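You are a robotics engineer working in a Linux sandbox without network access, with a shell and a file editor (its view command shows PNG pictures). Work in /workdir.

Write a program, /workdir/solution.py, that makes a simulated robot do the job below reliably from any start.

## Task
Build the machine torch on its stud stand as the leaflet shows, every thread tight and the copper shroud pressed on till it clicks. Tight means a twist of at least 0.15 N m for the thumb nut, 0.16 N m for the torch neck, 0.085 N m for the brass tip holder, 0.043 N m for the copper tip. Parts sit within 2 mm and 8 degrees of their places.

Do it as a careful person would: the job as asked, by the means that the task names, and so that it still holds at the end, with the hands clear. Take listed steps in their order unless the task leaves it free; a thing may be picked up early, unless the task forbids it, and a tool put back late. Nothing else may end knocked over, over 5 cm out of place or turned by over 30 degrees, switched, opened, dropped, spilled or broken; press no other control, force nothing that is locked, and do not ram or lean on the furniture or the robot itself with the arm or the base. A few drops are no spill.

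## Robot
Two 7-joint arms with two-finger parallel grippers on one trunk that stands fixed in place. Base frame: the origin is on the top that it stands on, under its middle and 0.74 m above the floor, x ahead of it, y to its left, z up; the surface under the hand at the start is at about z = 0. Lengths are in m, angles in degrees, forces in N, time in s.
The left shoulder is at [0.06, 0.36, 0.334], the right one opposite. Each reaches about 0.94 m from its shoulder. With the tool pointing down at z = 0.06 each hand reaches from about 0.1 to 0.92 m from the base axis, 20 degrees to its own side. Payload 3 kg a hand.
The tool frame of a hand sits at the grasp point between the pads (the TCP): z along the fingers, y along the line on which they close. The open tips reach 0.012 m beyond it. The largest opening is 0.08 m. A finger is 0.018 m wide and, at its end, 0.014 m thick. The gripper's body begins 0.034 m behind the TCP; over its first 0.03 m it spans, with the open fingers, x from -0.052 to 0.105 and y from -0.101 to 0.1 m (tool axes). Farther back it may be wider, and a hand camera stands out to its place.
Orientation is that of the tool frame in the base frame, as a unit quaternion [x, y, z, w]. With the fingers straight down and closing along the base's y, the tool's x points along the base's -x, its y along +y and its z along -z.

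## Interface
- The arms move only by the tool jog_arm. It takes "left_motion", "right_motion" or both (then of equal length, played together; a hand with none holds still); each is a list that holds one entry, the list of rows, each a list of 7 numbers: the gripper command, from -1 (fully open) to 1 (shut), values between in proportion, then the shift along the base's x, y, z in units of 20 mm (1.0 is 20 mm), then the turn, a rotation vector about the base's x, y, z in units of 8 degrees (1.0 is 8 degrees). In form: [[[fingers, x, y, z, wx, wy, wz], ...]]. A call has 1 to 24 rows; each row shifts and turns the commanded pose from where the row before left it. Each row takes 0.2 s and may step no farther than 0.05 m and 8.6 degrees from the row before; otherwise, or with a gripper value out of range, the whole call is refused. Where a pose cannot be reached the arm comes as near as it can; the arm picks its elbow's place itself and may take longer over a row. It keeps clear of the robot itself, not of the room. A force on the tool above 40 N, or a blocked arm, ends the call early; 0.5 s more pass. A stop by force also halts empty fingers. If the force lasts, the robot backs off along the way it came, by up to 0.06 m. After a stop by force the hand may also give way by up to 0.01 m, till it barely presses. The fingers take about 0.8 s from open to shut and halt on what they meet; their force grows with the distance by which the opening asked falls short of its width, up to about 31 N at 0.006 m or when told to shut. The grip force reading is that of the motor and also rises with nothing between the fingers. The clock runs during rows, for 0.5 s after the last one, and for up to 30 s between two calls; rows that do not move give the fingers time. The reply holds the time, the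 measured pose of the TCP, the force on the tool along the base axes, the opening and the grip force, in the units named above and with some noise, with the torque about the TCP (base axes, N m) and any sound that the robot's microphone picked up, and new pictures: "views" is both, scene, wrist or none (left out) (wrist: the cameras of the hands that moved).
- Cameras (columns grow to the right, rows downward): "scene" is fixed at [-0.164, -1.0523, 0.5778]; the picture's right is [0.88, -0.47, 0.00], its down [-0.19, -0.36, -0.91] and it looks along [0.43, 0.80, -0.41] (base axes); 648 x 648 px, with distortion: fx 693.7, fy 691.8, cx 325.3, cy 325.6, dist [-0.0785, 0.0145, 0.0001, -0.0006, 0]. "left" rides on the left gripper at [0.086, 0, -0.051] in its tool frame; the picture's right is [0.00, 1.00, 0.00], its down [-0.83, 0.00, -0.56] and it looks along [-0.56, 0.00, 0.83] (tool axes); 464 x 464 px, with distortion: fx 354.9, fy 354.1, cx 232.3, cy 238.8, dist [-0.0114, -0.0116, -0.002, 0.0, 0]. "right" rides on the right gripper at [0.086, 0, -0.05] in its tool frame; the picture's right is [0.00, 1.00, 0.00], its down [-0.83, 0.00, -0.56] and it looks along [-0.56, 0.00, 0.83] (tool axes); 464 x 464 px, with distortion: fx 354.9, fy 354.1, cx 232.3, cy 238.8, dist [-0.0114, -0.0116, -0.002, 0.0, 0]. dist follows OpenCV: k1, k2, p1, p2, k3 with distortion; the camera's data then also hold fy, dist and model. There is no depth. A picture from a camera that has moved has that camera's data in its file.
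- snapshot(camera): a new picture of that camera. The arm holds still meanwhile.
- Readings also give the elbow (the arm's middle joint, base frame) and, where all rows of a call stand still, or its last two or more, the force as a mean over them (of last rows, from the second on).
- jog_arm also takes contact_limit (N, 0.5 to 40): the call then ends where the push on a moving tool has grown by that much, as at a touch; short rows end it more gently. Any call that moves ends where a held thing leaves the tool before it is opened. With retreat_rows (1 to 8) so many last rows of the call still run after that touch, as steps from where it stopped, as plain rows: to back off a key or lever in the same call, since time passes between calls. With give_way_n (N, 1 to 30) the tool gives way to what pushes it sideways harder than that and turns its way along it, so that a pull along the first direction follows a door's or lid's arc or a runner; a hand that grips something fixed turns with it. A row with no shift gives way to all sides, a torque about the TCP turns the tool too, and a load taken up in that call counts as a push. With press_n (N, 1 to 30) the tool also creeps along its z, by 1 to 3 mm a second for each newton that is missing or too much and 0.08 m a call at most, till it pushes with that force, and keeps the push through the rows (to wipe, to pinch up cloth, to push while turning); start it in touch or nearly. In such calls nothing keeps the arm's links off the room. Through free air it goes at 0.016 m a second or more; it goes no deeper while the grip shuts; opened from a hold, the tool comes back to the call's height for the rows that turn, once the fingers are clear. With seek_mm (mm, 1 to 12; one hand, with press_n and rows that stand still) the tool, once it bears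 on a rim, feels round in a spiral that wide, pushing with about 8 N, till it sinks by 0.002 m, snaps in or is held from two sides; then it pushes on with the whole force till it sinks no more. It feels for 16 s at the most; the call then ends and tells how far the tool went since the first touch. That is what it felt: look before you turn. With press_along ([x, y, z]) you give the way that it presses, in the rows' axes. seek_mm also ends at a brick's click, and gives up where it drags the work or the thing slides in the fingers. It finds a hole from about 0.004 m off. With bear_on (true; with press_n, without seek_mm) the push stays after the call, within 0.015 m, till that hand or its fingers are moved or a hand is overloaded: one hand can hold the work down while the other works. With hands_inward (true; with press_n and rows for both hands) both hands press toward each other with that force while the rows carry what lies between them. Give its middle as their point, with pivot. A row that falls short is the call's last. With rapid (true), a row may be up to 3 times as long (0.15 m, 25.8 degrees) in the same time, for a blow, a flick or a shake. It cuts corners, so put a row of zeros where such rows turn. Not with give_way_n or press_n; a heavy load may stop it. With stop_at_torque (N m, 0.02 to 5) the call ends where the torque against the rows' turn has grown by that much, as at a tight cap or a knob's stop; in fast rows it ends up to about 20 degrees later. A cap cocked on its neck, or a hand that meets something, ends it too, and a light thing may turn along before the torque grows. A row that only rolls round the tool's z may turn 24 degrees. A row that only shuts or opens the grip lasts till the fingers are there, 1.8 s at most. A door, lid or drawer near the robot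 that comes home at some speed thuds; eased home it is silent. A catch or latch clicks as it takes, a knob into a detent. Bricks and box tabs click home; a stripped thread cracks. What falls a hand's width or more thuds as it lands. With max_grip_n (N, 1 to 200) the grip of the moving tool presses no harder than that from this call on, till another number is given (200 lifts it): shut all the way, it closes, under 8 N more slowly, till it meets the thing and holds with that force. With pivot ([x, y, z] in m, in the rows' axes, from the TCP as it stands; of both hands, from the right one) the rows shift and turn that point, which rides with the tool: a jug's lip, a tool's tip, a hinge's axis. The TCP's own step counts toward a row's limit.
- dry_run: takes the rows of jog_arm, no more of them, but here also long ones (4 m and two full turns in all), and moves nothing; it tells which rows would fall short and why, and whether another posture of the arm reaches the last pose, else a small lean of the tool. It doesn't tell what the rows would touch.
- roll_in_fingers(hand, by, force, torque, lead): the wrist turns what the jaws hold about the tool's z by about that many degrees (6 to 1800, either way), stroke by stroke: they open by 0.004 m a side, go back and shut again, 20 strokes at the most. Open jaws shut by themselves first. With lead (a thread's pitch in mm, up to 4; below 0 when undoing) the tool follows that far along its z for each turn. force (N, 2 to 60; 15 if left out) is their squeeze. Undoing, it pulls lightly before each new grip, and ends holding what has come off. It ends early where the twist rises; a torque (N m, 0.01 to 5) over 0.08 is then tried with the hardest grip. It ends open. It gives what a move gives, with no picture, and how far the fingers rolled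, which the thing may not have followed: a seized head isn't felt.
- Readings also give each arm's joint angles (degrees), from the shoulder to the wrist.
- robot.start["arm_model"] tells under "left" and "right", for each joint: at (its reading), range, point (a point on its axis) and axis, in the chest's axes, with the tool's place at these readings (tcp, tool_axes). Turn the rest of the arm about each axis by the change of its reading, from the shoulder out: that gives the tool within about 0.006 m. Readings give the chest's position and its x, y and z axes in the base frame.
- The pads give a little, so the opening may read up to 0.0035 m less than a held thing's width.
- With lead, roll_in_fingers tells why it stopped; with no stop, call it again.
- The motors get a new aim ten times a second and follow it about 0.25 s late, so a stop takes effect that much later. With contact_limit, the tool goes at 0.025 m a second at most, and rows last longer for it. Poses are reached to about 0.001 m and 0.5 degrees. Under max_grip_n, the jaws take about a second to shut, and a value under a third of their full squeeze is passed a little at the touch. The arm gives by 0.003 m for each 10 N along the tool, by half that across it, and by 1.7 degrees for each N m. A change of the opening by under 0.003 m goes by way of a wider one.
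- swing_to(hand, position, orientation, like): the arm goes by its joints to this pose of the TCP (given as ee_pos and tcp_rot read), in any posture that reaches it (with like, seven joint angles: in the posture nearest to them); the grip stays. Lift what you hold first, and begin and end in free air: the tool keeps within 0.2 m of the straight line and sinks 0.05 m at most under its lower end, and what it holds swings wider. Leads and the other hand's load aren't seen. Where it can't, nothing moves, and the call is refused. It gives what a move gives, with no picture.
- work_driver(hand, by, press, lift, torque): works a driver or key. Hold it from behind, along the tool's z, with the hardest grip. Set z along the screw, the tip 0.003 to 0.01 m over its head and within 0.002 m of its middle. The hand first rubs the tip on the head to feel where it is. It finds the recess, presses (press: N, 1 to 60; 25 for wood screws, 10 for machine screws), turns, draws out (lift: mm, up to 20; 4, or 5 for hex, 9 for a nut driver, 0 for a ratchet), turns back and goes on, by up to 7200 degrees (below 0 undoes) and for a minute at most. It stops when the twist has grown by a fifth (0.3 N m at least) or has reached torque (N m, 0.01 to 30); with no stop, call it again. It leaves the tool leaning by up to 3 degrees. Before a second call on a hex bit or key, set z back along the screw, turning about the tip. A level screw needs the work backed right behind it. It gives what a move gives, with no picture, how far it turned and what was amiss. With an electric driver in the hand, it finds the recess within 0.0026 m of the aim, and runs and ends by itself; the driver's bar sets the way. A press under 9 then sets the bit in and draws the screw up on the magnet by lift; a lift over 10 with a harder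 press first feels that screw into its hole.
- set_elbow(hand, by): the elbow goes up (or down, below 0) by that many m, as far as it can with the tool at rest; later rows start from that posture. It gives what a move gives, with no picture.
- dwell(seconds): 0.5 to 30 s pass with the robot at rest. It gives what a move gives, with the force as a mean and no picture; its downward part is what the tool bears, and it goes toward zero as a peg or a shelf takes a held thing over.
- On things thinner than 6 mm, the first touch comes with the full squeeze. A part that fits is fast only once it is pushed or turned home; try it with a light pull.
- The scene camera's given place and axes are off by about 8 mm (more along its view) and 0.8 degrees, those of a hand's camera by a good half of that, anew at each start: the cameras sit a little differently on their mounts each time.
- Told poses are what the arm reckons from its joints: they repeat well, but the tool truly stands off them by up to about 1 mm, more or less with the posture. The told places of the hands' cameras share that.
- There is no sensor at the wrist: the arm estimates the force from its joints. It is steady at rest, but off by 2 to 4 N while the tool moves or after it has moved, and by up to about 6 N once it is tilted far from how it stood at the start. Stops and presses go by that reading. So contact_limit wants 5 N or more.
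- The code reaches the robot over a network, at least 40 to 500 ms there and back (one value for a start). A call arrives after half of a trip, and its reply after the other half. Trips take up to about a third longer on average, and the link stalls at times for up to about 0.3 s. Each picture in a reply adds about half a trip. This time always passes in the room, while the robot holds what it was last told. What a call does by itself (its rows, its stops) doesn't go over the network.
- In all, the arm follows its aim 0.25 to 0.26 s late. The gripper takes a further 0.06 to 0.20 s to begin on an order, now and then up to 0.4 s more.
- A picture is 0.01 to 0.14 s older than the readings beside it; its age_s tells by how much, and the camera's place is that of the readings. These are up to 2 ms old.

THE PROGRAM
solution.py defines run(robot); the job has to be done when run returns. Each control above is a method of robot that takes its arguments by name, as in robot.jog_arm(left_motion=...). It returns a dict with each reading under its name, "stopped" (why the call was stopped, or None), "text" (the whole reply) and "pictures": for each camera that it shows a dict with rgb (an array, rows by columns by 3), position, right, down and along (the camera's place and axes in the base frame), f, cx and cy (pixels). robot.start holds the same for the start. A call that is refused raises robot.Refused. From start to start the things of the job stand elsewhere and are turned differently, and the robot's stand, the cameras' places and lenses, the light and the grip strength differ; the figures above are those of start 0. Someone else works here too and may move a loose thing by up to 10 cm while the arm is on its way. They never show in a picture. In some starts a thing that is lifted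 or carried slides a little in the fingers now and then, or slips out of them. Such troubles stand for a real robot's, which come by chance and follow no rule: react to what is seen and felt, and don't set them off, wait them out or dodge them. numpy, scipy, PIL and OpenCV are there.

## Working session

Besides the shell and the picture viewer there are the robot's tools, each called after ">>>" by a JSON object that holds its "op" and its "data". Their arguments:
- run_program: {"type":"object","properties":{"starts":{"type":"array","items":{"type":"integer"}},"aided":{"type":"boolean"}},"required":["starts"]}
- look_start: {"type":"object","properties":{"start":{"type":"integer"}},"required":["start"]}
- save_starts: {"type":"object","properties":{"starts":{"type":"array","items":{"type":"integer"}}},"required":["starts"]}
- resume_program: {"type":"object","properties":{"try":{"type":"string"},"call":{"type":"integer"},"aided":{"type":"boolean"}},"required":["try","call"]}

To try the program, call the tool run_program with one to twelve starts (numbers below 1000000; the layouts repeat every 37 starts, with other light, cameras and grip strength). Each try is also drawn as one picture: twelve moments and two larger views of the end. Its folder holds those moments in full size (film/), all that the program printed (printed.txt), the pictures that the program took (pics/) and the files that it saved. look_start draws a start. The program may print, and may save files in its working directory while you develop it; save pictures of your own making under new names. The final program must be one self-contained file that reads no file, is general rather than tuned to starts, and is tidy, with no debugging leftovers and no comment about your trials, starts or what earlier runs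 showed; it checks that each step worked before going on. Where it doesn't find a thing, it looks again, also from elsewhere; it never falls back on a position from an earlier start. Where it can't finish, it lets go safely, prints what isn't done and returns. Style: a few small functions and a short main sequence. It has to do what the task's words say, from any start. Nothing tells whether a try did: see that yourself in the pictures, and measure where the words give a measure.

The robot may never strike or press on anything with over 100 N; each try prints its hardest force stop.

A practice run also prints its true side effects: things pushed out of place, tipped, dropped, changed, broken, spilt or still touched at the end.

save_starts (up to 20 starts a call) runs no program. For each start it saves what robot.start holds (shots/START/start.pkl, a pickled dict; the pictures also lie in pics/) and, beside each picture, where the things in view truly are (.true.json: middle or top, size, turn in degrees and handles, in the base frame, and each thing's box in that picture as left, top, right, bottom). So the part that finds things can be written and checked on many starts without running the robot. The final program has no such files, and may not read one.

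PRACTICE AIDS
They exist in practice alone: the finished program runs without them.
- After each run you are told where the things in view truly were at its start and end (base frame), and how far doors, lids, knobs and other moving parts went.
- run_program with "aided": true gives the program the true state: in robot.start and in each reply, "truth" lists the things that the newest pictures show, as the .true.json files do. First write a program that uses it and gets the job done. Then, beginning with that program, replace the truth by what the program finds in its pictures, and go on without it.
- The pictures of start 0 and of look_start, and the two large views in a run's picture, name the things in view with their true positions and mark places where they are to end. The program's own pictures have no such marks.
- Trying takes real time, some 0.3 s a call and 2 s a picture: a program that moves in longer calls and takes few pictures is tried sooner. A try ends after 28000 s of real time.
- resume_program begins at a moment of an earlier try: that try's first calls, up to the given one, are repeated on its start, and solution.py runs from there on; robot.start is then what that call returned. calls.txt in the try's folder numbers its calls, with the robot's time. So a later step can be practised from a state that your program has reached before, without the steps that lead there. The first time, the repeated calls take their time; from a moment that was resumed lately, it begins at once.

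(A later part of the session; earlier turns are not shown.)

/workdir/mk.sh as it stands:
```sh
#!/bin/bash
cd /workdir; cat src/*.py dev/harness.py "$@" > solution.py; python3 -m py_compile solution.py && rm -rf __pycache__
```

```bash
cd /workdir && cat src/d_arm.py src/e_eyes.py
```

```text
# ------------------------------------------------------------------ arms

def balls(xs, ys, zs, r):
    return [(x * MM, y * MM, z * MM, r * MM) for x in xs for y in ys for z in zs]


HAND_BALLS = np.array(
    balls((-9, 9), range(-88, 89, 16), (-46,), 13) + balls((0,), range(-80, 81, 20), (-62, -82), 23)
    + balls((-41,), (-12, 0, 12), (-44, -56), 13) + balls((92,), (0,), (-56,), 24) + balls((55,), (0,), (-74,), 14)
    + balls((0,), (0,), (-130, -165, -200, -240), 47) + balls((0,), (60,), (-123,), 30))
FINGER_BALLS = np.array(
    balls((-6, 0, 6), (3, 7, 11), (9,), 3) + balls((-8, 0, 8), (0.5,), (11.5,), 0.5) + balls((-5, 5), (4, 10), (3, -4), 4.3)
    + balls((-4, 4), (12,), (-13,), 6.5) + balls((-4, 4), (16,), (-21,), 6.5) + balls((-4, 4), (20,), (-29,), 6.5))
POST_BALLS = np.array(balls((0,), (0,), (20, 60), 50) + balls((50,), (0,), (80,), 35)
                      + balls((-10,), (0,), range(100, 900, 40), 32))
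LINK_RADII = np.array([80, 88, 64, 64, 62, 62, 62, 60, 60, 60, 60, 60, 58, 58, 58, 40, 40, 40, 53, 56]) * MM
TRUNK_LINKS, WRIST_LINKS = 10, 15   # balls before the first never meet the table; the hand may meet them
ELBOWS = np.array([[-0.7 * bend, 15, bend, 120, 0, 50, 0] for bend in (0, -35, 35, -75, 75)]
                  + [[side * 10, 25, side * 10, 150, side * 145, -10, 0] for side in (-1, 1)])   # wrist turned over


def gripper_balls(gap):
    finger = FINGER_BALLS + [0, gap / 2, 0, 0]
    return np.vstack([finger, finger * [1, -1, 1, 1], HAND_BALLS])


def ball_gap(a, ra, b, rb):
    """The least gap between two sets of balls, for each posture of a batch."""
    square = (a * a).sum(-1)[..., :, None] + (b * b).sum(-1)[..., None, :] - 2 * a @ np.swapaxes(b, -1, -2)
    return (np.sqrt(np.maximum(square, 0)) - ra[:, None] - rb).min(axis=(-1, -2))


class Chain:
    """The kinematics of one arm, for batches of postures (joint angles in degrees)."""

    def __init__(self, model, chest):
        self.zero = np.array(model["at"])
        self.low, self.high = np.array(model["range"]).T
        self.points = apply(chest, model["point"])
        self.axes = unit(np.array(model["axis"]) @ chest[:3, :3].T)
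        x, _, z = np.array(model["tool_axes"])
        self.tool = chest @ frame(model["tcp"], z, x)

    def forward(self, Q):
        """Tool poses, joint points and joint axes."""
        turns = np.radians(np.atleast_2d(Q) - self.zero)[:, :, None, None]
        T = np.tile(np.eye(4), (len(turns), 1, 1))
        points, axes = [], []
        for i, (point, axis) in enumerate(zip(self.points, self.axes)):
            points.append(T[:, :3, :3] @ point + T[:, :3, 3])
            axes.append(T[:, :3, :3] @ axis)
            K = np.zeros((4, 4))
            K[:3, :3], K[:3, 3] = np.cross(np.eye(3), axis), np.cross(point, axis)
            T = T @ (np.eye(4) + np.sin(turns[:, i]) * K + (1 - np.cos(turns[:, i])) * (K @ K))
        return T @ self.tool, np.stack(points, 1), np.stack(axes, 1)

    def solve(self, goals, Q, rounds=4, free=False):
        """Postures near Q that reach the goals, and which of them do. If free, the last joint may wrap round."""
        Q = np.array(Q, float)
        for i in range(rounds + 1):
            T, points, axes = self.forward(Q)
            twist = Rotation.from_matrix(goals[:, :3, :3] @ np.swapaxes(T[:, :3, :3], 1, 2)).as_rotvec()
            error = np.hstack([goals[:, :3, 3] - T[:, :3, 3], 0.3 * twist])
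            if i == rounds:
                break
            J = np.concatenate([np.cross(axes, T[:, None, :3, 3] - points), 0.3 * axes], axis=2)
            eased = J * np.array([1, 1, 0.05 if free else 1, 1, 1, 1, 1])[:, None]
            square = np.swapaxes(J, 1, 2) @ eased + 1e-4 * np.eye(6)
            step = np.degrees(eased @ np.linalg.solve(square, error[..., None]))[..., 0]
            Q += step * np.minimum(1, 35 / np.maximum(np.abs(step).max(1, keepdims=True), 1e-9))
            Q[:, :6] = np.clip(Q[:, :6], self.low[:6] + 2, self.high[:6] - 2)
        if free:
            middle = (self.low[6] + self.high[6]) / 2
            Q[:, 6] = (Q[:, 6] - middle + 180) % 360 - 180 + middle
        return Q, (np.linalg.norm(error, axis=1) < 0.4 * MM) & (self.slack(Q) > 1.5)

    def slack(self, Q):
        return np.minimum(Q - self.low, self.high - Q).min(-1)

    def postures(self, goals, seeds=ELBOWS):
        """Postures for each goal, one from each seed that leads there: (index of the goal, posture)."""
        index = np.repeat(np.arange(len(goals)), len(seeds))
        wrist = goals[index, :3, 3] - 0.2 * goals[index, :3, 2] - self.points[1]
        Q = np.tile(seeds, (len(goals), 1))
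        Q[:, 0] += np.degrees(np.arctan2(wrist[:, 1], wrist[:, 0])) * self.axes[0, 2]
        T = self.forward(Q)[0]
        x = np.einsum("nij,ni->nj", T[:, :3, :3], goals[index, :3, 0])
        Q[:, 6] += np.degrees(np.arctan2(x[:, 1], x[:, 0])) * np.sign(self.axes[6] @ self.tool[:3, 2])
        Q, good = self.solve(goals[index], Q, rounds=18, free=True)
        return index[good], Q[good]

    def links(self, Q):
        """Tool poses and the middles of the balls that stand for the links, from the foot to the wrist."""
        T, P, A = self.forward(Q)
        shoulder, upper, elbow, wrist = P[:, 1], P[:, 2], P[:, 3], P[:, 5]
        fore = wrist + ((elbow - wrist) * A[:, 4]).sum(1, keepdims=True) * A[:, 4]
        foot = shoulder * [1, 1, 0]
        middles = [foot + [0, 0, 0.05], foot + [-0.08, 0, 0.05], foot + 0.14 * UP, foot + 0.21 * UP]
        middles += [shoulder + s * A[:, 1] for s in (-0.07, 0, 0.07)]
        middles += [shoulder + t * (upper - shoulder) for t in (0.35, 0.55, 0.75)]
        middles += [elbow + s * A[:, 3] for s in (-0.055, 0.055)]
        middles += [fore + t * (wrist - fore) for t in (0.15, 0.3, 0.43)]
        middles += [fore + t * (wrist - fore) + 0.075 * A[:, 5] for t in (0.55, 0.7, 0.85)]
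        middles += [wrist + s * A[:, 5] for s in (0.08, 0.02)]
        return T, np.stack(middles, 1)


class Arm:
    """One arm: its readings, what it holds, how near it comes to things, and its moves."""

    def __init__(self, cell, side):
        self.cell, self.side = cell, side
        start = cell.readings
        self.chain = Chain(start["arm_model"][side], pose(start["chest position"], np.array(start["chest axes"]).T))
        self.foot = self.chain.points[1] * [1, 1, 0]
        self.opening = self.gap
        self.load = None        # the held thing, with its pose in the tool frame
        self.mount = np.eye(4)  # the camera's true pose in the frame of its told one
        self.white = np.full(3, 130.0)

    def reading(self, name):
        return np.array(self.cell.readings[f"{self.side}_{name}"])

    @property
    def q(self):
        return self.reading("joint angles")

    @property
    def T(self):
        return pose(self.reading("ee_pos"), Rotation.from_quat(self.reading("tcp_rot")).as_matrix())

    @property
    def gap(self):
        return float(self.reading("finger_gap"))

    @property
    def other(self):
        return next(arm for arm in self.cell.arms if arm is not self)

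    def body(self, Q, gap, tool=None):
        """Middles and radii of the balls of the links and the gripper."""
        T, links = self.chain.links(Q)
        T = T if tool is None else tool[None]
        hand = gripper_balls(gap)
        middles = hand[:, :3] @ np.swapaxes(T[:, :3, :3], 1, 2) + T[:, None, :3, 3]
        return np.concatenate([links, middles], axis=1), np.r_[LINK_RADII, hand[:, 3]]

    def robot_gap(self, Q, other_q=None):
        """The gap to the robot's own body, for each posture."""
        P, r = self.body(Q, self.opening)
        big = r > 0.012
        big[len(LINK_RADII):len(LINK_RADII) + 2 * len(FINGER_BALLS):6] = True
        P, r = P[:, big], r[big]
        theirs, their_r = self.other.body(self.other.q if other_q is None else other_q, self.other.opening)
        fixed, fixed_r = np.vstack([theirs[0, big], POST_BALLS[:, :3]]), np.r_[their_r[big], POST_BALLS[:, 3]]
        own = ball_gap(P[:, :TRUNK_LINKS - 1], r[:TRUNK_LINKS - 1], P[:, WRIST_LINKS + 1:], r[WRIST_LINKS + 1:])
        return np.minimum(own, ball_gap(P[:, 7:], r[7:], fixed, fixed_r))

    def room_gap(self, Q, gap=None, skip=()):
        """The gap of the arm and its load to the table and the things on it, for each posture."""
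        P, r = self.body(Q, self.opening if gap is None else gap)
        P, r = P[:, TRUNK_LINKS:], r[TRUNK_LINKS:]
        if self.load is not None and self.load not in skip:
            T = self.chain.forward(Q)[0] @ self.load.T
            skin = self.load.shape.skin
            P = np.concatenate([P, skin @ np.swapaxes(T[:, :3, :3], 1, 2) + T[:, None, :3, 3]], axis=1)
            r = np.r_[r, np.zeros(len(skin))]
        return (self.cell.distance(P, skip, 0.1) - r).min(1)

    # -- moves

    def rows(self, goal, speed=1.0):
        T = self.T
        shift, twist = goal[:3, 3] - T[:3, 3], turn_of(goal[:3, :3] @ T[:3, :3].T)
        n = max(1, math.ceil(max(np.linalg.norm(shift) / 0.03, np.linalg.norm(twist) / 8) / speed))
        return [[1 - self.opening / 0.04, *(shift / n / 0.02).tolist(), *(twist / n / 8).tolist()]] * n

    def jog(self, rows, **options):
        for i in range(0, len(rows), 24):
            reply = self.cell.call("jog_arm", **{self.side + "_motion": [rows[i:i + 24]]}, **options)
            if reply["stopped"]:
                break
        return reply

    def slide(self, goal, speed=1.0, **options):
        """Goes straight to the goal."""
        return self.jog(self.rows(goal, speed), **options)

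    def set_fingers(self, opening, **options):
        self.opening = float(np.clip(opening, 0, 0.08))
        return self.jog([[1 - self.opening / 0.04, 0, 0, 0, 0, 0, 0]], **options)

    def follow(self, Q, goals, steps=5):
        """The postures in which the arm gets from Q straight to the goals, and which of them it reaches."""
        T = self.chain.forward(Q)[0]
        twist = Rotation.from_matrix(goals[:, :3, :3] @ np.swapaxes(T[:, :3, :3], 1, 2)).as_rotvec()
        good, trail = np.ones(len(T), bool), []
        for t in np.linspace(0, 1, steps + 1)[1:]:
            between = T + t * (goals - T)
            between[:, :3, :3] = Rotation.from_rotvec(t * twist).as_matrix() @ T[:, :3, :3]
            Q, reached = self.chain.solve(between, np.atleast_2d(Q), rounds=3)
            good &= reached
            trail.append(Q)
        return np.stack(trail, 1), good

    def ways_down(self, goals, rise, gap, skip):
        """Postures from which the arm goes straight down by rise to the goals: (index of the goal, posture, cost)."""
        index, Q = self.chain.postures(goals)
        if len(Q):
            above = goals[index].copy()
            above[:, 2, 3] += rise
            trail, good = self.follow(Q, above, 3)
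            index, Q, top = index[good], Q[good], trail[good, -1]
        if not len(Q):
            return index, Q, np.zeros(0)
        links = self.chain.links(Q)[1][:, TRUNK_LINKS:]
        room = (self.cell.distance(links, skip, 0.1) - LINK_RADII[TRUNK_LINKS:]).min(1)
        near = np.minimum(self.robot_gap(Q), self.robot_gap(top))
        cost = self.effort(top) + np.maximum(0, 12 - self.chain.slack(Q)) / 6 + np.maximum(0, 0.04 - near) * 50
        good = (room > 0.008) & (near > 0.012) & (self.chain.slack(Q) > 3)
        return index[good], top[good], cost[good]

    def margin(self, Q):
        """By how much the postures keep clearer than a free move needs."""
        return np.minimum(self.room_gap(Q) - 0.02, self.robot_gap(Q) - 0.02)

    def leg_is_clear(self, a, b):
        Q = np.linspace(a, b, 3 + int(np.abs(b - a).max() / 2.5))
        T = self.chain.forward(Q)[0]
        z, margin = T[:, 2, 3], self.margin(Q)
        from_end = [np.linalg.norm(T[:, :3, 3] - T[i, :3, 3], axis=1) for i in (0, -1)]
        need = np.minimum(0, np.minimum(margin[0] + 0.2 * from_end[0], margin[-1] + 0.2 * from_end[1]) - 0.002)
        return (margin >= need).all() and z.min() > min(z[0], z[-1]) - 0.04

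    def stations(self, q):
        """Postures above q, by way of which the arm may leave or reach it."""
        T = self.chain.forward(q)[0][0]
        toward = unit((self.foot + [0.35, 0, 0] - T[:3, 3]) * [1, 1, 0])
        goals = np.array([shifted(T, h * (UP + k * toward)) for h in (0.04, 0.08, 0.14, 0.22, 0.32) for k in (0, 0.6)])
        trail, good = self.follow(np.tile(q, (len(goals), 1)), goals)
        return [s for s in trail[good, -1] if self.margin(s)[0] > 0 and self.leg_is_clear(q, s)]

    def route(self, goal):
        """Postures that lead to the goal by clear legs, or None."""
        q = self.q
        if self.leg_is_clear(q, goal):
            return [goal]
        starts, ends = [q] + self.stations(q), [goal] + self.stations(goal)
        pairs = sorted(((i, j) for i in range(len(starts)) for j in range(len(ends))), key=lambda ij: max(ij) + sum(ij))
        for i, j in pairs[1:40]:
            if self.leg_is_clear(starts[i], ends[j]):
                return [starts[i]] * (i > 0) + [ends[j]] * (j > 0) + [goal]
        middle = (starts[-1] + ends[-1]) / 2 + [0, -15, 0, -15, 0, 15, 0]
        vias = middle + np.random.default_rng(0).normal(0, 25, (80, 7))
        for via in vias[(self.chain.slack(vias) > 5) & (self.margin(vias) > 0)]:
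            if self.leg_is_clear(starts[-1], via) and self.leg_is_clear(via, ends[-1]):
                return starts[1:][-1:] + [via] + ends[1:][-1:] + [goal]
        return None

    def travel(self, goal):
        """Swings to the posture by a clear way. Tells whether it got there."""
        route = self.route(goal)
        if route is None:
            return False
        for end in route:
            q = self.q
            legs = math.ceil(np.abs((end - q) / [50, 50, 50, 50, 70, 70, 150]).max())
            for stop in np.linspace(q, end, legs + 1)[1:]:
                T = self.chain.forward(stop)[0][0]
                try:
                    reply = self.cell.call("swing_to", hand=self.side, position=T[:3, 3].tolist(), like=stop.tolist(),
                                           orientation=Rotation.from_matrix(T[:3, :3]).as_quat().tolist())
                except self.cell.robot.Refused:
                    return False
                if reply["stopped"]:
                    return False
        return True

    def effort(self, Q):
        """What speaks against each posture: a long way, a joint near its end, the elbow far to one side."""
        way = np.abs((Q - self.q) * [1, 1, 1, 1, 0.6, 0.6, 0.35]).max(1)
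        return way / 100 + np.maximum(0, 12 - self.chain.slack(Q)) / 12 + np.abs(Q[:, 2]) / 80

    def go_to_any(self, goals, costs=None):
        """Travels to the easiest of the goals that is clear. Gives its index, or None."""
        goals = np.array(goals)
        index, Q = self.chain.postures(goals)
        trail, near = self.follow(np.tile(self.q, (len(goals), 1)), goals)
        index, Q = np.r_[index, np.flatnonzero(near)], np.vstack([Q, trail[near, -1]])
        if not len(Q):
            return None
        cost = self.effort(Q) + (0 if costs is None else np.asarray(costs)[index])
        cost[self.margin(Q) < -0.005] = np.inf
        for k in np.argsort(cost)[:5]:
            if np.isfinite(cost[k]) and self.travel(Q[k]):
                return index[k]
        return None

    def park_posture(self):
        return np.array([-75, -35, 0, 130, 0, 80, -45.0])

    def park(self):
        if np.abs(self.q - self.park_posture()).max() > 10 and not self.travel(self.park_posture()):
            raise Failed(f"the {self.side} arm finds no way to its resting place")


class Cell:
    """The robot and what is known of the things around it."""

    def __init__(self, robot):
        self.robot, self.readings = robot, dict(robot.start)
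        self.things = []
        self.arms = [Arm(self, "left"), Arm(self, "right")]

    def call(self, name, **arguments):
        reply = getattr(self.robot, name)(**arguments)
        self.readings.update(reply)
        return reply

    def hand_gap(self, tools, gap, skip=(), within=0.012):
        """How near a gripper with that opening comes to the table and the things, at each of the tool poses."""
        hand = gripper_balls(gap)
        P = hand[:, :3] @ np.swapaxes(tools[:, :3, :3], 1, 2) + tools[:, None, :3, 3]
        small = hand[:, 3] < 0.01
        return np.minimum(within, np.minimum(
            (self.distance(P[:, small], skip, within + 0.007) - hand[small, 3]).min(1),
            (self.distance(P[:, ~small], skip, within + 0.05) - hand[~small, 3]).min(1) - 0.002))

    def distance(self, P, skip=(), within=0.05):
        """How far the points are from the table, the wall behind it and the things."""
        gaps = [thing.distance(P, within) for thing in self.things if thing not in skip]
        return np.min(gaps + [P[..., 2], 0.74 - P[..., 0]], axis=0)

# ------------------------------------------------------------------ looking

CAMERA = frame([0.0861, 0, -0.0501], [-0.5626, 0, 0.8267], [0, 1, 0])   # in the tool frame


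def sight(bearing, dip):
    return heading(bearing) * math.cos(math.radians(dip)) - UP * math.sin(math.radians(dip))


def viewpoint(target, bearing, dip, distance, roll=0):
    """The tool pose whose camera looks at the target along that bearing and dip."""
    along = sight(bearing, dip)
    return frame(target - distance * along, along, turn(along, roll) @ heading(bearing + 90)) @ inv(CAMERA)


def look(arm):
    """A picture of the arm's camera, with the robot's own parts masked."""
    view = View(arm.cell.call("snapshot", camera=arm.side)["pictures"][arm.side], arm)
    bodies = [each.body(each.q, each.gap, each.T) for each in arm.cell.arms]
    P = np.vstack([middles[0] for middles, _ in bodies] + [POST_BALLS[:, :3]])
    radii = np.concatenate([radii for _, radii in bodies] + [POST_BALLS[:, 3]])
    local = apply(inv(view.T), P)
    for i in np.argsort(-local[:, 2]):
        (x, y, depth), radius = local[i], radii[i]
        if depth > 1.3 * radius and max(abs(x), abs(y)) < 0.7 * depth + radius:
            centre = view.project(P[i]).round().astype(int).tolist()
            cv2.circle(view.robot, centre, round((radius + MM) * view.focal[0] / depth), round(depth / MM), -1)
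    return view


def marks(view):
    """Rays (camera frame) and descriptors of the marks of print in the view."""
    green = cv2.GaussianBlur(view.rgb[..., 1].astype(np.float32), (0, 0), 0.7)
    grey = np.clip(green * 150 / np.percentile(green, 90), 0, 255).astype(np.uint8)
    points, descriptors = cv2.SIFT_create(contrastThreshold=0.02, enable_precise_upscale=True).detectAndCompute(
        grey, (view.robot == 9999).astype(np.uint8))
    if len(points) < 2:
        return np.zeros((0, 3)), np.zeros((0, 128), np.float32)
    return view.rays([p.pt for p in points]), descriptors


def shared_marks(a, b):
    """Rays of the marks on one plane that both views show."""
    pairs = [(m[0].queryIdx, m[0].trainIdx) for m in cv2.BFMatcher().knnMatch(a[1], b[1], k=2)
             if len(m) == 2 and m[0].distance < 0.75 * m[1].distance]
    if len(pairs) < 20:
        return np.zeros((2, 0, 3))
    rays = np.array([a[0][[i for i, _ in pairs]], b[0][[j for _, j in pairs]]])
    good = cv2.findHomography(rays[0, :, :2].copy(), rays[1, :, :2].copy(), cv2.RANSAC, 1 / 355)[1][:, 0] > 0
    return rays[:, good & (good.sum() >= 18)]


def solve_print(views, matches, arms):
    """Corrects the cameras' mounts so that the print lies on one plane in all views. Gives its points and normal."""
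    def on_plane(x):
        mounts = {arm: nudged(np.eye(4), x[6 * k:6 * k + 6]) for k, arm in enumerate(arms)}
        cameras = [view.told @ mounts[view.arm] for view in views]
        points, errors = [], [x[:12] / np.tile(np.repeat([0.01, 0.02], 3), 2)]
        for i, j, (a, b) in matches:
            rays, eye = a @ cameras[i][:3, :3].T, cameras[i][:3, 3]
            points.append(eye + rays * ((1 - eye @ x[12:]) / (rays @ x[12:]))[:, None])
            seen = apply(inv(cameras[j]), points[-1])
            errors.append(355 * (seen[:, :2] / seen[:, 2:] - b[:, :2]).ravel() * min(1, 6 / math.sqrt(len(a))))
        return np.concatenate(errors), np.vstack(points), mounts

    x = least_squares(lambda x: on_plane(x)[0], np.r_[np.zeros(12), 1.9, 0, -1], loss="soft_l1", x_scale="jac").x
    _, points, mounts = on_plane(x)
    for arm in arms:
        arm.mount = mounts[arm]
    for view in views:
        view.T = view.told @ view.arm.mount
    return points, unit(x[12:])


def read_leaflet(cell):
    """Both cameras look at the leaflet from all round: that tells how they sit on the hands, and where it stands."""
    views, found, matches = [], [], []
    target = np.array([0.58, 0.0, 0.12])
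    for arm in cell.arms:
        outward = np.sign(arm.foot[1])
        for bearing, dip, distance, roll, aside in ((0, 40, 0.42, 0, 0), (-25, 40, 0.40, 70, 0), (10, 45, 0.27, 0, 0.08),
                                                    (-35, 45, 0.30, -70, -0.08), (0, 50, 0.26, 90, -0.08),
                                                    (20, 40, 0.38, -90, 0.05), (-10, 62, 0.3, 180, 0)):
            goals = [viewpoint(target + [0, aside * outward, 0], bearing * outward, dip + more, distance + back, roll * outward)
                     for more in (0, 10, 20) for back in (0, 0.05, 0.1)]
            if arm.go_to_any(goals, np.arange(9) / 2) is None:
                continue
            views.append(look(arm))
            found.append(marks(views[-1]))
            matches += [(len(found) - 1, j, shared_marks(found[-1], found[j])) for j in range(len(found) - 1)]
            matches = [match for match in matches if match[2].size]
            if len(views) <= 3 and matches:
                rays = matches[-1][2][0] @ views[matches[-1][0]].T[:3, :3].T
                eye = views[matches[-1][0]].eye
                target[1] = np.median(eye[1] + rays[:, 1] * (target[0] - eye[0]) / rays[:, 0])
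        arm.park()
    if any(sum(views[i].arm is arm for i, _, _ in matches) < 4 for arm in cell.arms):
        raise Failed("the leaflet is not in sight")
    points, normal = solve_print(views, matches, cell.arms)
    across = unit(np.cross(UP, normal))
    middle = np.median(points, axis=0)
    middle += across * (np.percentile(points @ across, [0.5, 99.5]).mean() - middle @ across)
    slope = np.cross(normal, across)
    return Thing("leaflet", frame(middle + slope * (0.13 - middle[2]) / slope[2], normal, slope)), views


def survey(cell):
    """Pictures of the whole table top."""
    views = []
    for arm in cell.arms:
        outward = np.sign(arm.foot[1])
        arm.other.park()
        stops = [(0.40, y, b) for y, b in ((0.08, -30), (0.25, 30), (0.42, -30), (0.59, 30))]
        stops += [(0.19, y, b) for y, b in ((0.59, -130), (0.42, -150), (0.25, 150), (0.08, -140))]
        for x, y, bearing in stops:
            options = [(b, dip, d) for b in (0, -20, 20, -40, 40, -70, 70) for dip in (66, 56, 76) for d in (0.3, 0.34)]
            goals = [viewpoint(np.array([x, y * outward, 0.01]), (bearing + b) * outward, dip, d) for b, dip, d in options]
            if arm.go_to_any(goals, [abs(b) / 20 + abs(dip - 66) / 10 + 20 * d for b, dip, d in options]) is not None:
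                views.append(look(arm))
    return views
```

```bash
cd /workdir && cat dev/harness.py dev/data.py dev/tfind.py dev/viz.py dev/off.py dev/load.py dev/e7.py dev/lg.sh dev/sh.py dev/truth.py
```

```text
# ---- development harness
import pickle as _pk, time as _tm, os as _os, sys as _sys, traceback as _tb
np.set_printoptions(precision=4,suppress=True,linewidth=220)
class Logged:
    def __init__(s,robot,n=0):
        s._r=robot; s.Refused=robot.Refused; s.start=robot.start; s.n=n; s.t0=_tm.time(); s.f=open('calls.pkl','wb'); s.txt=open('log.txt','w',buffering=1)
        _pk.dump(('start',{},dict(robot.start),n),s.f); globals()['note']=s.note
    def note(s,*a): print(*a,file=s.txt)
    def __getattr__(s,name):
        fn=getattr(s._r,name)
        def call(**kw):
            short={k:(f'{len(v[0])}x{np.round(v[0][0],3).tolist()}' if k.endswith('motion') else np.round(v,3).tolist() if isinstance(v,(list,float)) else v) for k,v in kw.items() if k!='orientation'}
            if name=='swing_to': short=kw['hand']+str(np.round(kw['like']).astype(int).tolist())
            try: r=fn(**kw)
            except s.Refused as e:
                s.note(f'#- {name} {short} REFUSED {e}'); raise
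            s.n+=1
            _pk.dump((name,kw,dict(r),s.n),s.f); s.f.flush()
            h=kw.get('hand') or ('left' if 'left_motion' in kw else 'right' if 'right_motion' in kw else None)
            o=''
            if h and name!='dry_run' or name=='dwell':
                for h in ([h] if h else ['left','right']):
                    o+=f" p={r.get(h+'_ee_pos')} F={r.get(h+'_wrist_force')} M={r.get(h+'_moment')} g={r.get(h+'_finger_gap')} {r.get(h+'_grasp_force')}N"
            extra={k:v for k,v in r.items() if k not in('text','pictures','truth','time_s','stopped','arm_model','taken') and not k.startswith(('left_','right_','chest','left joints','right joints','stopped in'))}
            more=[l for l in r['text'].split('\n') if l.strip() and not l.startswith(('time_s','left_','right_','chest','stopped in','left joints','right joints')) and l.split(':')[0] not in extra] if name!='snapshot' else ''
            s.note(f"#{s.n} t={r.get('time_s')} rt={_tm.time()-s.t0:.0f} {name} {short}{o} {('STOP '+str(r['stopped']).split('; the commanded')[0].replace('the force on the tool changed by as much as was asked','TOUCH').replace('stopped in row ','')) if r['stopped'] else ''} {extra or ''} {more or ''}")
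            return r
        return call
import copyreg as _cr
class _P(_pk.Pickler):
    def persistent_id(s,o):
        if isinstance(o,Logged): return 'robot'
        if isinstance(o,type) and globals().get(o.__name__) is o and o.__module__==Cell.__module__: return o.__name__
    def reducer_override(s,o):
        if not isinstance(o,(type,Logged)) and globals().get(type(o).__name__) is type(o) and type(o).__module__==Cell.__module__: return (_cr._reconstructor,(type(o),object,None),o.__dict__)
        return NotImplemented
def checkpoint(cell,name,**extra):
    with open(f'state_{cell.robot.n}.pkl','wb') as f: _P(f).dump((cell,extra))
    cell.robot.note('CHECKPOINT',name,cell.robot.n)
def restore(robot,run,n):
    class U(_pk.Unpickler):
        def persistent_load(s,k): return robot if k=='robot' else globals()[k]
    return U(open(f'/workdir/runs/{run}/state_{n}.pkl','rb')).load()
def note(*a): pass
"survey data: cell, views, truth"
import glob,json
sys.path.insert(0,'/workdir/dev')
import truth as _truth
def survey_data(run,tags=('SURVEY',)):
    st=sorted(glob.glob(f'/workdir/runs/{run}/state_*.pkl'),key=lambda f:int(f.split('_')[-1][:-4]))[0]
    cell,ex=restore(None,run,int(st.split('_')[-1][:-4]))
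    S=[s for s in shots(run) if s[1].startswith(tags)]
    for arm in cell.arms:
        px=np.concatenate([s[3]['rgb'][:340:4,::4].reshape(-1,3) for s in S if s[2]==arm.side]).astype(float)+1
        m=np.median(px,0)
        for k in range(4):
            d=np.log(px/m); near=(np.ptp(d,axis=1)<0.3/(k+1))&(np.abs(d[:,1])<0.4); m=np.median(px[near],0)
        arm.white=m
    V=views_of(run,cell,[s[0] for s in S])
    seen={}
    for c in calls(run):
        for t in c[2].get('truth',[]): seen[(t['name'],tuple(t['centre']))]=t
    for t in _truth.things(int(run.split('start')[1])%37): seen.setdefault((t['name'],tuple(t['centre'])),t)
    return cell,list(V.values()),list(seen.values())
RUNS=[os.path.basename(r) for r in sorted(glob.glob('/workdir/runs/020_*'))]
exec(open('/workdir/dev/off.py').read()); exec(open('/workdir/dev/data.py').read())
N={'die spring':4,'thumb nut':2}; T=[]; labs=[]
for run in [r for r in RUNS if len(sys.argv)<2 or r.split('start')[1] in sys.argv[1].split(',')]:
    cell,V,TR=survey_data(run); known=[cell.things[0]]; t00=time.time(); line=[]
    for kind in list(SHAPES)[:14]:
        for i in range(N.get(kind,1)+(kind in('thumb nut','gas diffuser','brass tip holder','copper tip','die spring'))):
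            t0=time.time(); t=find(kind,V,known); extra=i>=N.get(kind,1)
            if t is None: line.append(f'{kind[-6:]} none' if not extra else ''); continue
            tr=min([x for x in TR if x['name'].endswith(kind)] or [dict(centre=t.middle,tilt=0)],key=lambda x:np.linalg.norm(x['centre']-t.middle))
            d=np.linalg.norm((tr['centre']-t.middle))*1000; tilt=angle(t.axis,UP); e=abs(tilt-tr['tilt'])
            if kind in('die spring','gas diffuser','insulator ring','insulating plate'): e=min(e,abs(180-tilt-tr['tilt']))
            if extra: line.append(f'[{t.score:.2f}]'); continue
            bad=d>3 or e>12
            line.append(f"{kind.split()[-1][:5]} {t.score:.2f}"+(f" !!d={d:.0f} tilt {tilt:.0f}/{tr['tilt']}" if bad else ''))
            if bad:
                for v in sorted([v for v in V if v.shows(t.middle[None])[0]],key=lambda v:np.linalg.norm(v.eye-t.middle))[:3]: T.append(crop(v,t,170)); labs.append(run[9:]+' '+kind[-8:])
            if t.score>0.15: known.append(t)
    print(run,f'{time.time()-t00:.0f}s',' '.join(line),flush=True)
if T: sheet(T,'/tmp/a.png',9,labs)
def draw(view,things,z=3,box=None,gamma=0.8):
    im=np.clip(view.rgb/view.arm.white*0.55,0,1)**gamma*255
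    if box is None: box=(0,0,view.size,view.size)
    x0,y0,x1,y1=[int(v) for v in box]
    M=np.array([[z,0,-x0*z+(z-1)/2],[0,z,-y0*z+(z-1)/2]],float)
    im=np.ascontiguousarray(cv2.warpAffine(im,M,(int((x1-x0)*z),int((y1-y0)*z)),flags=cv2.INTER_CUBIC).clip(0,255).astype('uint8')[:,:,::-1])
    for t in things:
        P,xy,n=view.outline(t)[:3]
        for p in xy@M[:,:2].T+M[:,2]: cv2.circle(im,(int(p[0]*16),int(p[1]*16)),14,(0,255,0),-1,cv2.LINE_AA,4)
    return im
def crop(view,thing,px=300,others=(),half=None):
    c=view.project(thing.middle); h=half or 1.25*math.hypot(thing.shape.radius,thing.shape.height/2)*view.focal[0]/view.depth(thing.middle)+4
    h=int(h)+1; c=c.astype(int)
    return cv2.resize(draw(view,[thing,*others],px/(2*h),(c[0]-h,c[1]-h,c[0]+h,c[1]+h)),(px,px))
def sheet(T,out,cols=6,labels=None):
    T=list(T)
    if labels:
        for m,l in zip(T,labels): cv2.putText(m,str(l),(2,12),0,0.42,(0,255,255),1)
    cols=min(cols,len(T))
    while len(T)%cols: T.append(T[0]*0)
    cv2.imwrite(out,np.vstack([np.hstack(T[i:i+cols]) for i in range(0,len(T),cols)]))
"offline access to solution.py and saved states"
import sys,runpy,pickle,time,os; sys.path.insert(0,'/workdir/dev')
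from load import *
__name__='<run_path>'
import types; sys.modules['<run_path>']=types.ModuleType('x')
exec(compile(open('/workdir/solution.py').read(),'/workdir/solution.py','exec'))
exec(open('/workdir/dev/viz.py').read())
note=print
def views_of(run,cell,ns=None):
    out={}
    for n,tag,side,p,rd in shots(run):
        if ns is None or n in ns:
            cell.readings.update(rd); arm=[a for a in cell.arms if a.side==side][0]
            cell.call=lambda *a,**k:{'pictures':{side:p}}
            out[n]=look(arm); out[n].tool=arm.T; out[n].gap=arm.gap
    del cell.call
    return out
import pickle,re,numpy as np
def calls(run):
    f=open(f'/workdir/runs/{run}/calls.pkl','rb'); L=[]
    while True:
        try: L.append(pickle.load(f))
        except (EOFError,pickle.UnpicklingError): return L
def shots(run):
    "snapshots: (call number, tag line, side, picture, readings)"
    L=calls(run); tags={}; tag=''
    for l in open(f'/workdir/runs/{run}/log.txt'):
        m=re.match(r'#(\d+) ',l)
        if m: tags[int(m.group(1))]=tag
        elif not l.startswith('#'): tag=l.strip()
    rd={}; out=[]
    for n,c in enumerate(L):
        name,kw,r=c[:3]
        if len(c)>3: n=c[3]
        if isinstance(r,str): continue
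        rd={**rd,**r}
        if name=='snapshot': out.append((n,tags.get(n,''),kw['camera'],r['pictures'][kw['camera']],rd))
    return out
def run(robot):
    robot=Logged(robot); cell=Cell(robot); cell.things=[Thing('room over the table',pose([0.3,0,0]))]
    for arm in cell.arms: arm.park()
    note('CAL'); leaflet,views=read_leaflet(cell)
    SHAPES['low']=Shape([slab('',0,110,700,1600,2)])
    cell.things=[leaflet,Thing('low',pose([0.3,0,0]))]
    note('SURVEY'); survey(cell); checkpoint(cell,'survey')
#!/bin/bash
grep -v "swing_to \(left\|right\)\[.*N *$" /workdir/runs/$1/log.txt | sed -e "s/jog_arm //; s/'\(left\|right\)_motion': /\1 /; s/ rt=[0-9]*//; s/ t=None//; s/{'camera': '\([a-z]*\)'}/\1/; s/\"[a-z]* joints allow a turn about the tool's z of: \([^\"]*\)\"//; s/'//g" | cut -c1-${2:-330}
import sys; sys.path.insert(0,'/workdir/dev')
from load import *
import cv2
run=sys.argv[1]; S=shots(run); want=[int(a) for a in sys.argv[2].split(',')] if len(sys.argv)>2 and sys.argv[2]!='all' else [s[0] for s in S]
z=float(sys.argv[3]) if len(sys.argv)>3 else 1; cols=int(sys.argv[4]) if len(sys.argv)>4 else 3
T=[]
for n,tag,side,p,rd in S:
    if n in want:
        im=(255*(p['rgb'][:,:,::-1]/255.)**0.7).astype('uint8')
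        if p['down'][2]>0: im=im[::-1,::-1]
        im=cv2.resize(im,(int(464*z),)*2,interpolation=cv2.INTER_AREA if z<1 else cv2.INTER_CUBIC); cv2.putText(im,f'{n} {side}',(3,14),0,0.5,(0,255,255),1); T.append(im)
cols=min(cols,len(T))
while len(T)%cols: T.append(T[0]*0)
cv2.imwrite('/tmp/a.png',np.vstack([np.hstack(T[i:i+cols]) for i in range(0,len(T),cols)]))
import json,pickle,os
import numpy as np
def things(s):
    seen={}
    for cam in ('scene','left','right'):
        for t in json.load(open(f'/workdir/shots/{s}/pics/000_{cam}.true.json'))['things']:
            seen[(t['name'],tuple(t['centre']))]=t
    return list(seen.values())
S=sorted(int(x) for x in os.listdir('/workdir/shots'))
```

```bash
cd /workdir && cat dev/x.py; ls runs; ls runs/020_start0 | head -30; ls runs/020_start0/pics | wc -l
```

```text
DOWN=np.diag([-1.0,1,-1])
TCPZ={'insulating plate':13,'spring housing':15,'neck plate':25,'die spring':28,'thumb nut':17.5,'torch neck':66,'insulator ring':13,'brass tip holder':20,'gas diffuser':18,'copper tip':21,'copper shroud':30}
WIDTH={'insulating plate':50.2,'spring housing':50.2,'neck plate':50.2,'die spring':11.4,'thumb nut':21.9,'torch neck':27.1,'insulator ring':19.7,'brass tip holder':12.9,'gas diffuser':20.7,'copper tip':9.9,'copper shroud':27.1}
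def from_truth(cell,truth):
    for t in truth:
        c=np.array(t['centre']); s=np.array(t['size'])*1000; k=t['name']
        if k=='leaflet': continue
        if 'board' in k:
            SHAPES[k]=Shape([slab('blue',0,12,s[0],s[1],6)]); cell.things.append(Thing(k,pose(c*[1,1,0],turn(UP,t['yaw'])))); continue
        cell.things.append(Thing(k,pose([c[0],c[1],t['foot_top_z'][0]],turn(UP,t['yaw']))))
    ins=[t for t in truth if t['name']=='insulating plate'][0]
    cell.things.append(Thing('stand',pose([0.29,ins['centre'][1]-0.195,0],turn(UP,90))))
def support(t,views):
    s=0
    for v in views:
        P,xy,n=v.edges_of(t)
        if len(P)>4:
            o,c=v.find_edges(xy,n,2); s+=(c*np.exp(-o**2)-0.3).sum()
    return s
def close_ups(arm,target,dist,n=2,dips=(50,60,70)):
    V=[];B=[]
    for i in range(n):
        opts=[(b,d,dd) for b in range(0,360,30) for d in dips for dd in (0,0.03) if all(abs((b-o+180)%360-180)>=60 for o in B)]
        k=arm.go_to_any([viewpoint(target,b,d,dist+dd) for b,d,dd in opts],[abs(d-dips[0])/30+dd*30 for b,d,dd in opts])
        if k is None: break
        B.append(opts[k][0]); V.append(look(arm))
    return V
def show(t): return f"{t.kind} {(t.T[:3,3]*1000).round(2)} axis {t.axis.round(4)} yaw {math.degrees(math.atan2(t.T[1,0],t.T[0,0])):.2f}"
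def pick(cell,arm,t):
    big='plate' in t.kind or 'housing' in t.kind
    note('LOOK',t.kind); V=close_ups(arm,t.middle,0.19 if big else 0.15)
    H=[fit(Thing(t.kind,t.T@pose(R=turn(UP,a))),V,(8,5,3,3,2,2,1.5)) for a in ((0,15,30,45) if 'holder' in t.kind else (0,))]
    f=max(H,key=lambda h:support(h,V)); note('truth',show(t)); note('fit',show(f)); t.T=f.T
    t.T=pose(f.middle,shortest_turn(f.axis,UP)@f.T[:3,:3])@pose([0,0,-t.shape.height/2])
    w=WIDTH[t.kind]*MM; gap=min(0.08,w+0.012)
    yaws=(0,180) if big else range(0,360,60) if 'holder' in t.kind else range(0,360,15)
    G=np.array([pose(R=turn(UP,y+(90 if 'holder' in t.kind else 0)))@pose([-0.014 if big and 'neck' not in t.kind else 0,0,TCPZ[t.kind]*MM],DOWN) for y in yaws])
    tools=t.T@G; room=cell.hand_gap(tools,gap,[t]); ok=np.flatnonzero(room>0.0002)
    index,Q,cost=arm.ways_down(tools[ok],0.05,gap,[t]); cost=cost+(0.012-room[ok][index])*150
    arm.set_fingers(gap)
    for k in np.argsort(cost)[:4]:
        if arm.travel(Q[k]): break
    else: raise Failed('no grasp')
    goal=tools[ok][index[k]]; note('GRASP',room[ok][index[k]]); v=look(arm); note('pre',show(fit(t,[v],spread=(.005,.005,1e-4,1e-3,1e-3,.1))))
    arm.slide(shifted(goal,0.006*UP)); arm.slide(goal,contact_limit=8)
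    arm.set_fingers(0,max_grip_n=200 if big or 'neck' in t.kind else 15)
    cell.things.remove(t); arm.load=Thing(t.kind,inv(arm.T)@t.T); arm.load.T[1,3]=0
    look(arm); arm.slide(shifted(arm.T,0.06*UP)); note('HELD',show(arm.load)); look(arm)
def watch(arm,point,bearings=None):
    opts=[(b,d,r,dist) for b in range(0,360,20) for d in (0,10,20,30,40) for r in (0,180) for dist in (0.2,0.24,0.28)]
    y=arm.other.T[:3,1]
    k=arm.go_to_any([viewpoint(point,b,d,dist,r) for b,d,r,dist in opts],[d/20+dist*20+abs(abs(heading(b)@y)-0.8)*3 for b,d,r,dist in opts])
    note('WATCH',None if k is None else opts[k]); look(arm)
def hover(cell,arm,D,rise,yaws):
    tools=np.array([D@pose(R=turn(UP,y))@inv(arm.load.T) for y in yaws]); gap=arm.gap+0.006
    room=np.min([cell.hand_gap(np.array([shifted(T,h*UP) for T in tools]),gap) for h in (0,0.01,0.02,0.03)],axis=0); note('room',room*1000)
    ok=np.flatnonzero(room>min(0.0002,room.max()-1e-5))
    index,Q,cost=arm.ways_down(tools[ok],rise,gap,[]); cost=cost+(0.012-room[ok][index])*300
    for k in np.argsort(cost)[:4]:
        if arm.travel(Q[k]): return tools[ok][index[k]]
    raise Failed('no way')
def settle(arm,goal):
    for i in range(3):
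        arm.slide(goal); d,a=apart(arm.T,goal)
        if d<0.0003 and a<0.2: break
    note('settled',(arm.T[:3,3]-goal[:3,3])*1000,turn_of(arm.T[:3,:3]@goal[:3,:3].T))
def boards(cell):
    SHAPES['b1']=Shape([slab('blue',0,12,262,235,6)]); SHAPES['b2']=Shape([slab('blue',0,12,202,220,6)])
    if not any(t.kind=='b2' for t in cell.things): cell.things.append(Thing('b2',pose([0.354,-0.241,0],turn(UP,-93))))
def get(cell,kind,done=()): return [t for t in cell.things if t.kind==kind and t.score!=9][0]
def arm_for(cell,t):
    for arm in sorted(cell.arms,key=lambda a:abs(np.linalg.norm(t.T[:3,3]-a.foot)-0.52)): arm.other.park(); return arm
def leave(cell,arm,D,open_by=0.008,rise=0.06):
    arm.set_fingers(arm.gap+open_by); cell.things.append(Thing(arm.load.kind,D,9)); arm.load=None; arm.slide(shifted(arm.T,rise*UP)); look(arm)
def lower(cell,arm,goal,drop,limit=6):
    settle(arm,shifted(goal,drop*UP)); look(arm); checkpoint(cell,'hover '+arm.load.kind,goal=goal)
    r=arm.slide(shifted(goal,-0.003*UP),contact_limit=limit); note('DEPTH',(arm.T[:3,3]-goal[:3,3])*1000); look(arm)
    if arm.T[2,3]-goal[2,3]>0.004:
        arm.jog([[1,0,0,0,0,0,0]]*2,press_n=8,seek_mm=3); note('DEPTH',(arm.T[:3,3]-goal[:3,3])*1000); look(arm)
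def twist(arm,deg,lead=0,per=24,still=0,**o):
    n=math.ceil(abs(deg)/per); z=arm.T[:3,2]
    rows=[[1-arm.opening/0.04,*(z*lead*MM*deg/360/n/0.02).tolist(),*(z*deg/n/8).tolist()]]*n+[[1-arm.opening/0.04,0,0,0,0,0,0]]*still
    R0=arm.T[:3,:3]; r=arm.jog(rows,**o); note('   turned',round(turn_of(arm.T[:3,:3]@R0.T)@z,1),'q',arm.q); return r
def mz(arm,n=12):
    M=[arm.cell.call('jog_arm',**{arm.side+'_motion':[[[1-arm.opening/0.04,0,0,0,0,0,0]]]})[arm.side+'_moment'] for i in range(n)]
    M=np.array(M); note('   MZ',M.mean(0),M.std(0))
def recentre(arm,q7=100):
    "open fingers: elbow back to the middle, wrist wound back"
    T=arm.T; best=None
    goals=np.array([T@pose(R=turn(UP,a)) for a in range(0,360,10)]); i,Q=arm.chain.postures(goals,(-12,))
    k=np.argmin(np.abs(Q[:,6]-q7)); G=goals[i[k]]
    arm.slide(shifted(T,0.03*UP)); arm.cell.call('swing_to',hand=arm.side,position=(G[:3,3]+0.03*UP).tolist(),like=Q[k].tolist(),orientation=Rotation.from_matrix(G[:3,:3]).as_quat().tolist())
    settle(arm,G); note(arm.q)
def profile(arm,n,step,per=5):
    for k in range(n):
        z=arm.T[:3,2]; m=math.ceil(step/per)
        r=arm.jog([[1,0,0,0,*(z*step/m/8).tolist()]]*m)
        note('   P',(k+1)*step,r[arm.side+'_moment'][2],r[arm.side+'_finger_gap'],r[arm.side+'_wrist_force'],r['stopped'] or '',[l for l in r['text'].split('\n') if 'sound' in l or 'heard' in l])
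def hover2(cell,arm,D,rise,yaws=range(0,360,10)):
    tools=np.array([D@pose(R=turn(UP,y))@inv(arm.load.T) for y in yaws]); up=np.array([shifted(T,rise*UP) for T in tools])
    i,Q=arm.chain.postures(up,(-35,-25,-15,0)); c=np.abs(Q[:,6]-100)+np.abs(Q[:,2]+20)*2
    for k in np.argsort(c)[:4]:
        if arm.travel(Q[k]): note(arm.q); return tools[i[k]]
    raise Failed('no way')
def height(arm,kind,z0,span=8):
    v=look(arm); xy=np.array([0.2902,0.0197])
    H=[fit(Thing(kind,pose([*xy,z0+z*MM],turn(UP,a))),[v],(3,2,2,1.5),(3e-4,3e-4,0.01,1e-3,1e-3,0.3)) for z in np.arange(-span,1.5,1.0) for a in ((0,20,40) if 'holder' in kind else (0,))]
    t=max(H,key=lambda h:support(h,[v])); note('HEIGHT',show(t),round(support(t,[v]),1)); return t
def screw(cell,arm,kind,D,lead,stop,strokes=14):
    goal=hover2(cell,arm,D,0.025); settle(arm,shifted(goal,0.004*UP)); look(arm); checkpoint(cell,'hover '+kind,goal=goal)
    arm.slide(shifted(goal,-0.02*UP),contact_limit=5); note('DEPTH',(arm.T[:3,3]-goal[:3,3])*1000); look(arm)
    if arm.T[2,3]-goal[2,3]>-0.0015: arm.jog([[1,0,0,0,0,0,0]]*2,press_n=6,seek_mm=2); note('DEPTH',(arm.T[:3,3]-goal[:3,3])*1000); look(arm)
    w=arm.gap; z=(arm.T@arm.load.T)[2,3]; arm.load=None
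    twist(arm,240,lead,stop_at_torque=stop)
    for k in range(strokes):
        arm.set_fingers(w+0.009); twist(arm,-240); t=height(arm,kind,z,4); z=t.T[2,3]
        arm.set_fingers(0,max_grip_n=20)
        r=twist(arm,240,lead,stop_at_torque=stop)
        if r['stopped']: break
    checkpoint(cell,'seated '+kind)
    arm.set_fingers(w+0.009); twist(arm,-120); t=height(arm,kind,z,4)
    arm.set_fingers(0,max_grip_n=200); profile(arm,16,5)
    arm.set_fingers(w+0.009); t=height(arm,kind,z,4); t.score=9; cell.things.append(t); arm.slide(shifted(arm.T,0.05*UP)); checkpoint(cell,'done '+kind); return t
def drop_on(cell,A,kind,z,entry):
    D=pose([0.2902,0.0197,z]); goal=hover2(cell,A,D,entry-z+0.02); lower(cell,A,goal,entry-z+0.003); return D
004_start1
005_start1
006_start3
006_start33
007_start24
008_start24
009_start24
010_start24
011_start24
012_start24
013_start24
014_start24
015_start24
016_start24
017_start24
018_start24
019_start24
020_start0
020_start1
020_start10
020_start27
020_start31
020_start34
020_start35
020_start8
021_start24
022_start24
calls.pkl
calls.txt
film
film.png
log.txt
pics
printed.txt
solution.py
state_90.pkl
62
```

View /workdir/start0/pics/000_scene.png

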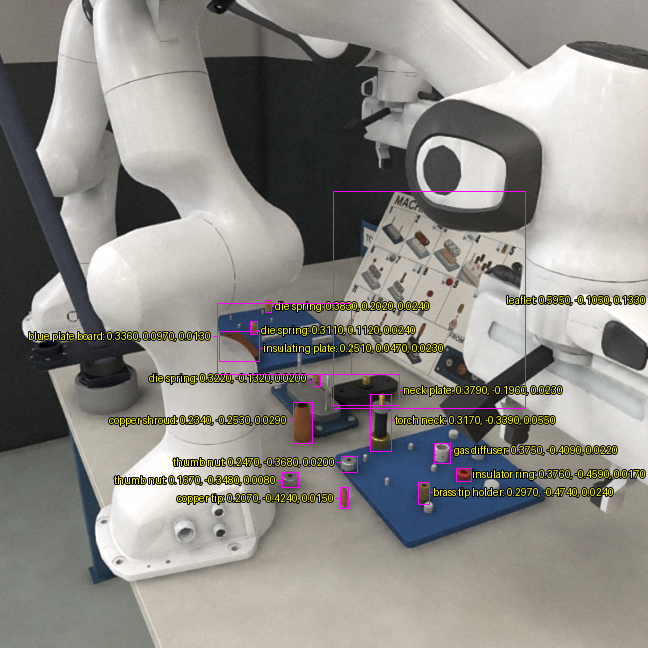

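```bash
cd /workdir && ./mk.sh && OMP_NUM_THREADS=1 python3 dev/tfind.py 0,34
```

```text
020_start0 24s board 0.59 board 0.63 stand 0.60 plate 0.62 plate 0.56 !!d=4 tilt 4/4 housi 0.75 shrou 0.65 !!d=7 tilt 0/0 neck 0.58 ring 0.64 sprin 0.58 sprin 0.60 sprin 0.57 sprin 0.52 !!d=17 tilt 158/90 [0.46] tip 0.75  holde 0.56 [0.43] nut 0.45 !!d=944 tilt 90/0 nut 0.31 !!d=952 tilt 90/0 [0.36] diffu 0.58 !!d=750 tilt 82/0 [0.53]
020_start34 19s board 0.56 board 0.67 stand 0.61 plate 0.68 plate 0.67 housi 0.64 shrou 0.58 neck 0.54 ring 0.64 sprin 0.65 !!d=4 tilt 174/0 sprin 0.62 sprin 0.51 sprin 0.39 [0.30] tip 0.63 [0.25] holde 0.63  nut 0.36 !!d=641 tilt 90/0 nut 0.37 !!d=630 tilt 72/0 [0.24] diffu 0.57 !!d=518 tilt 82/0 [0.59]
```

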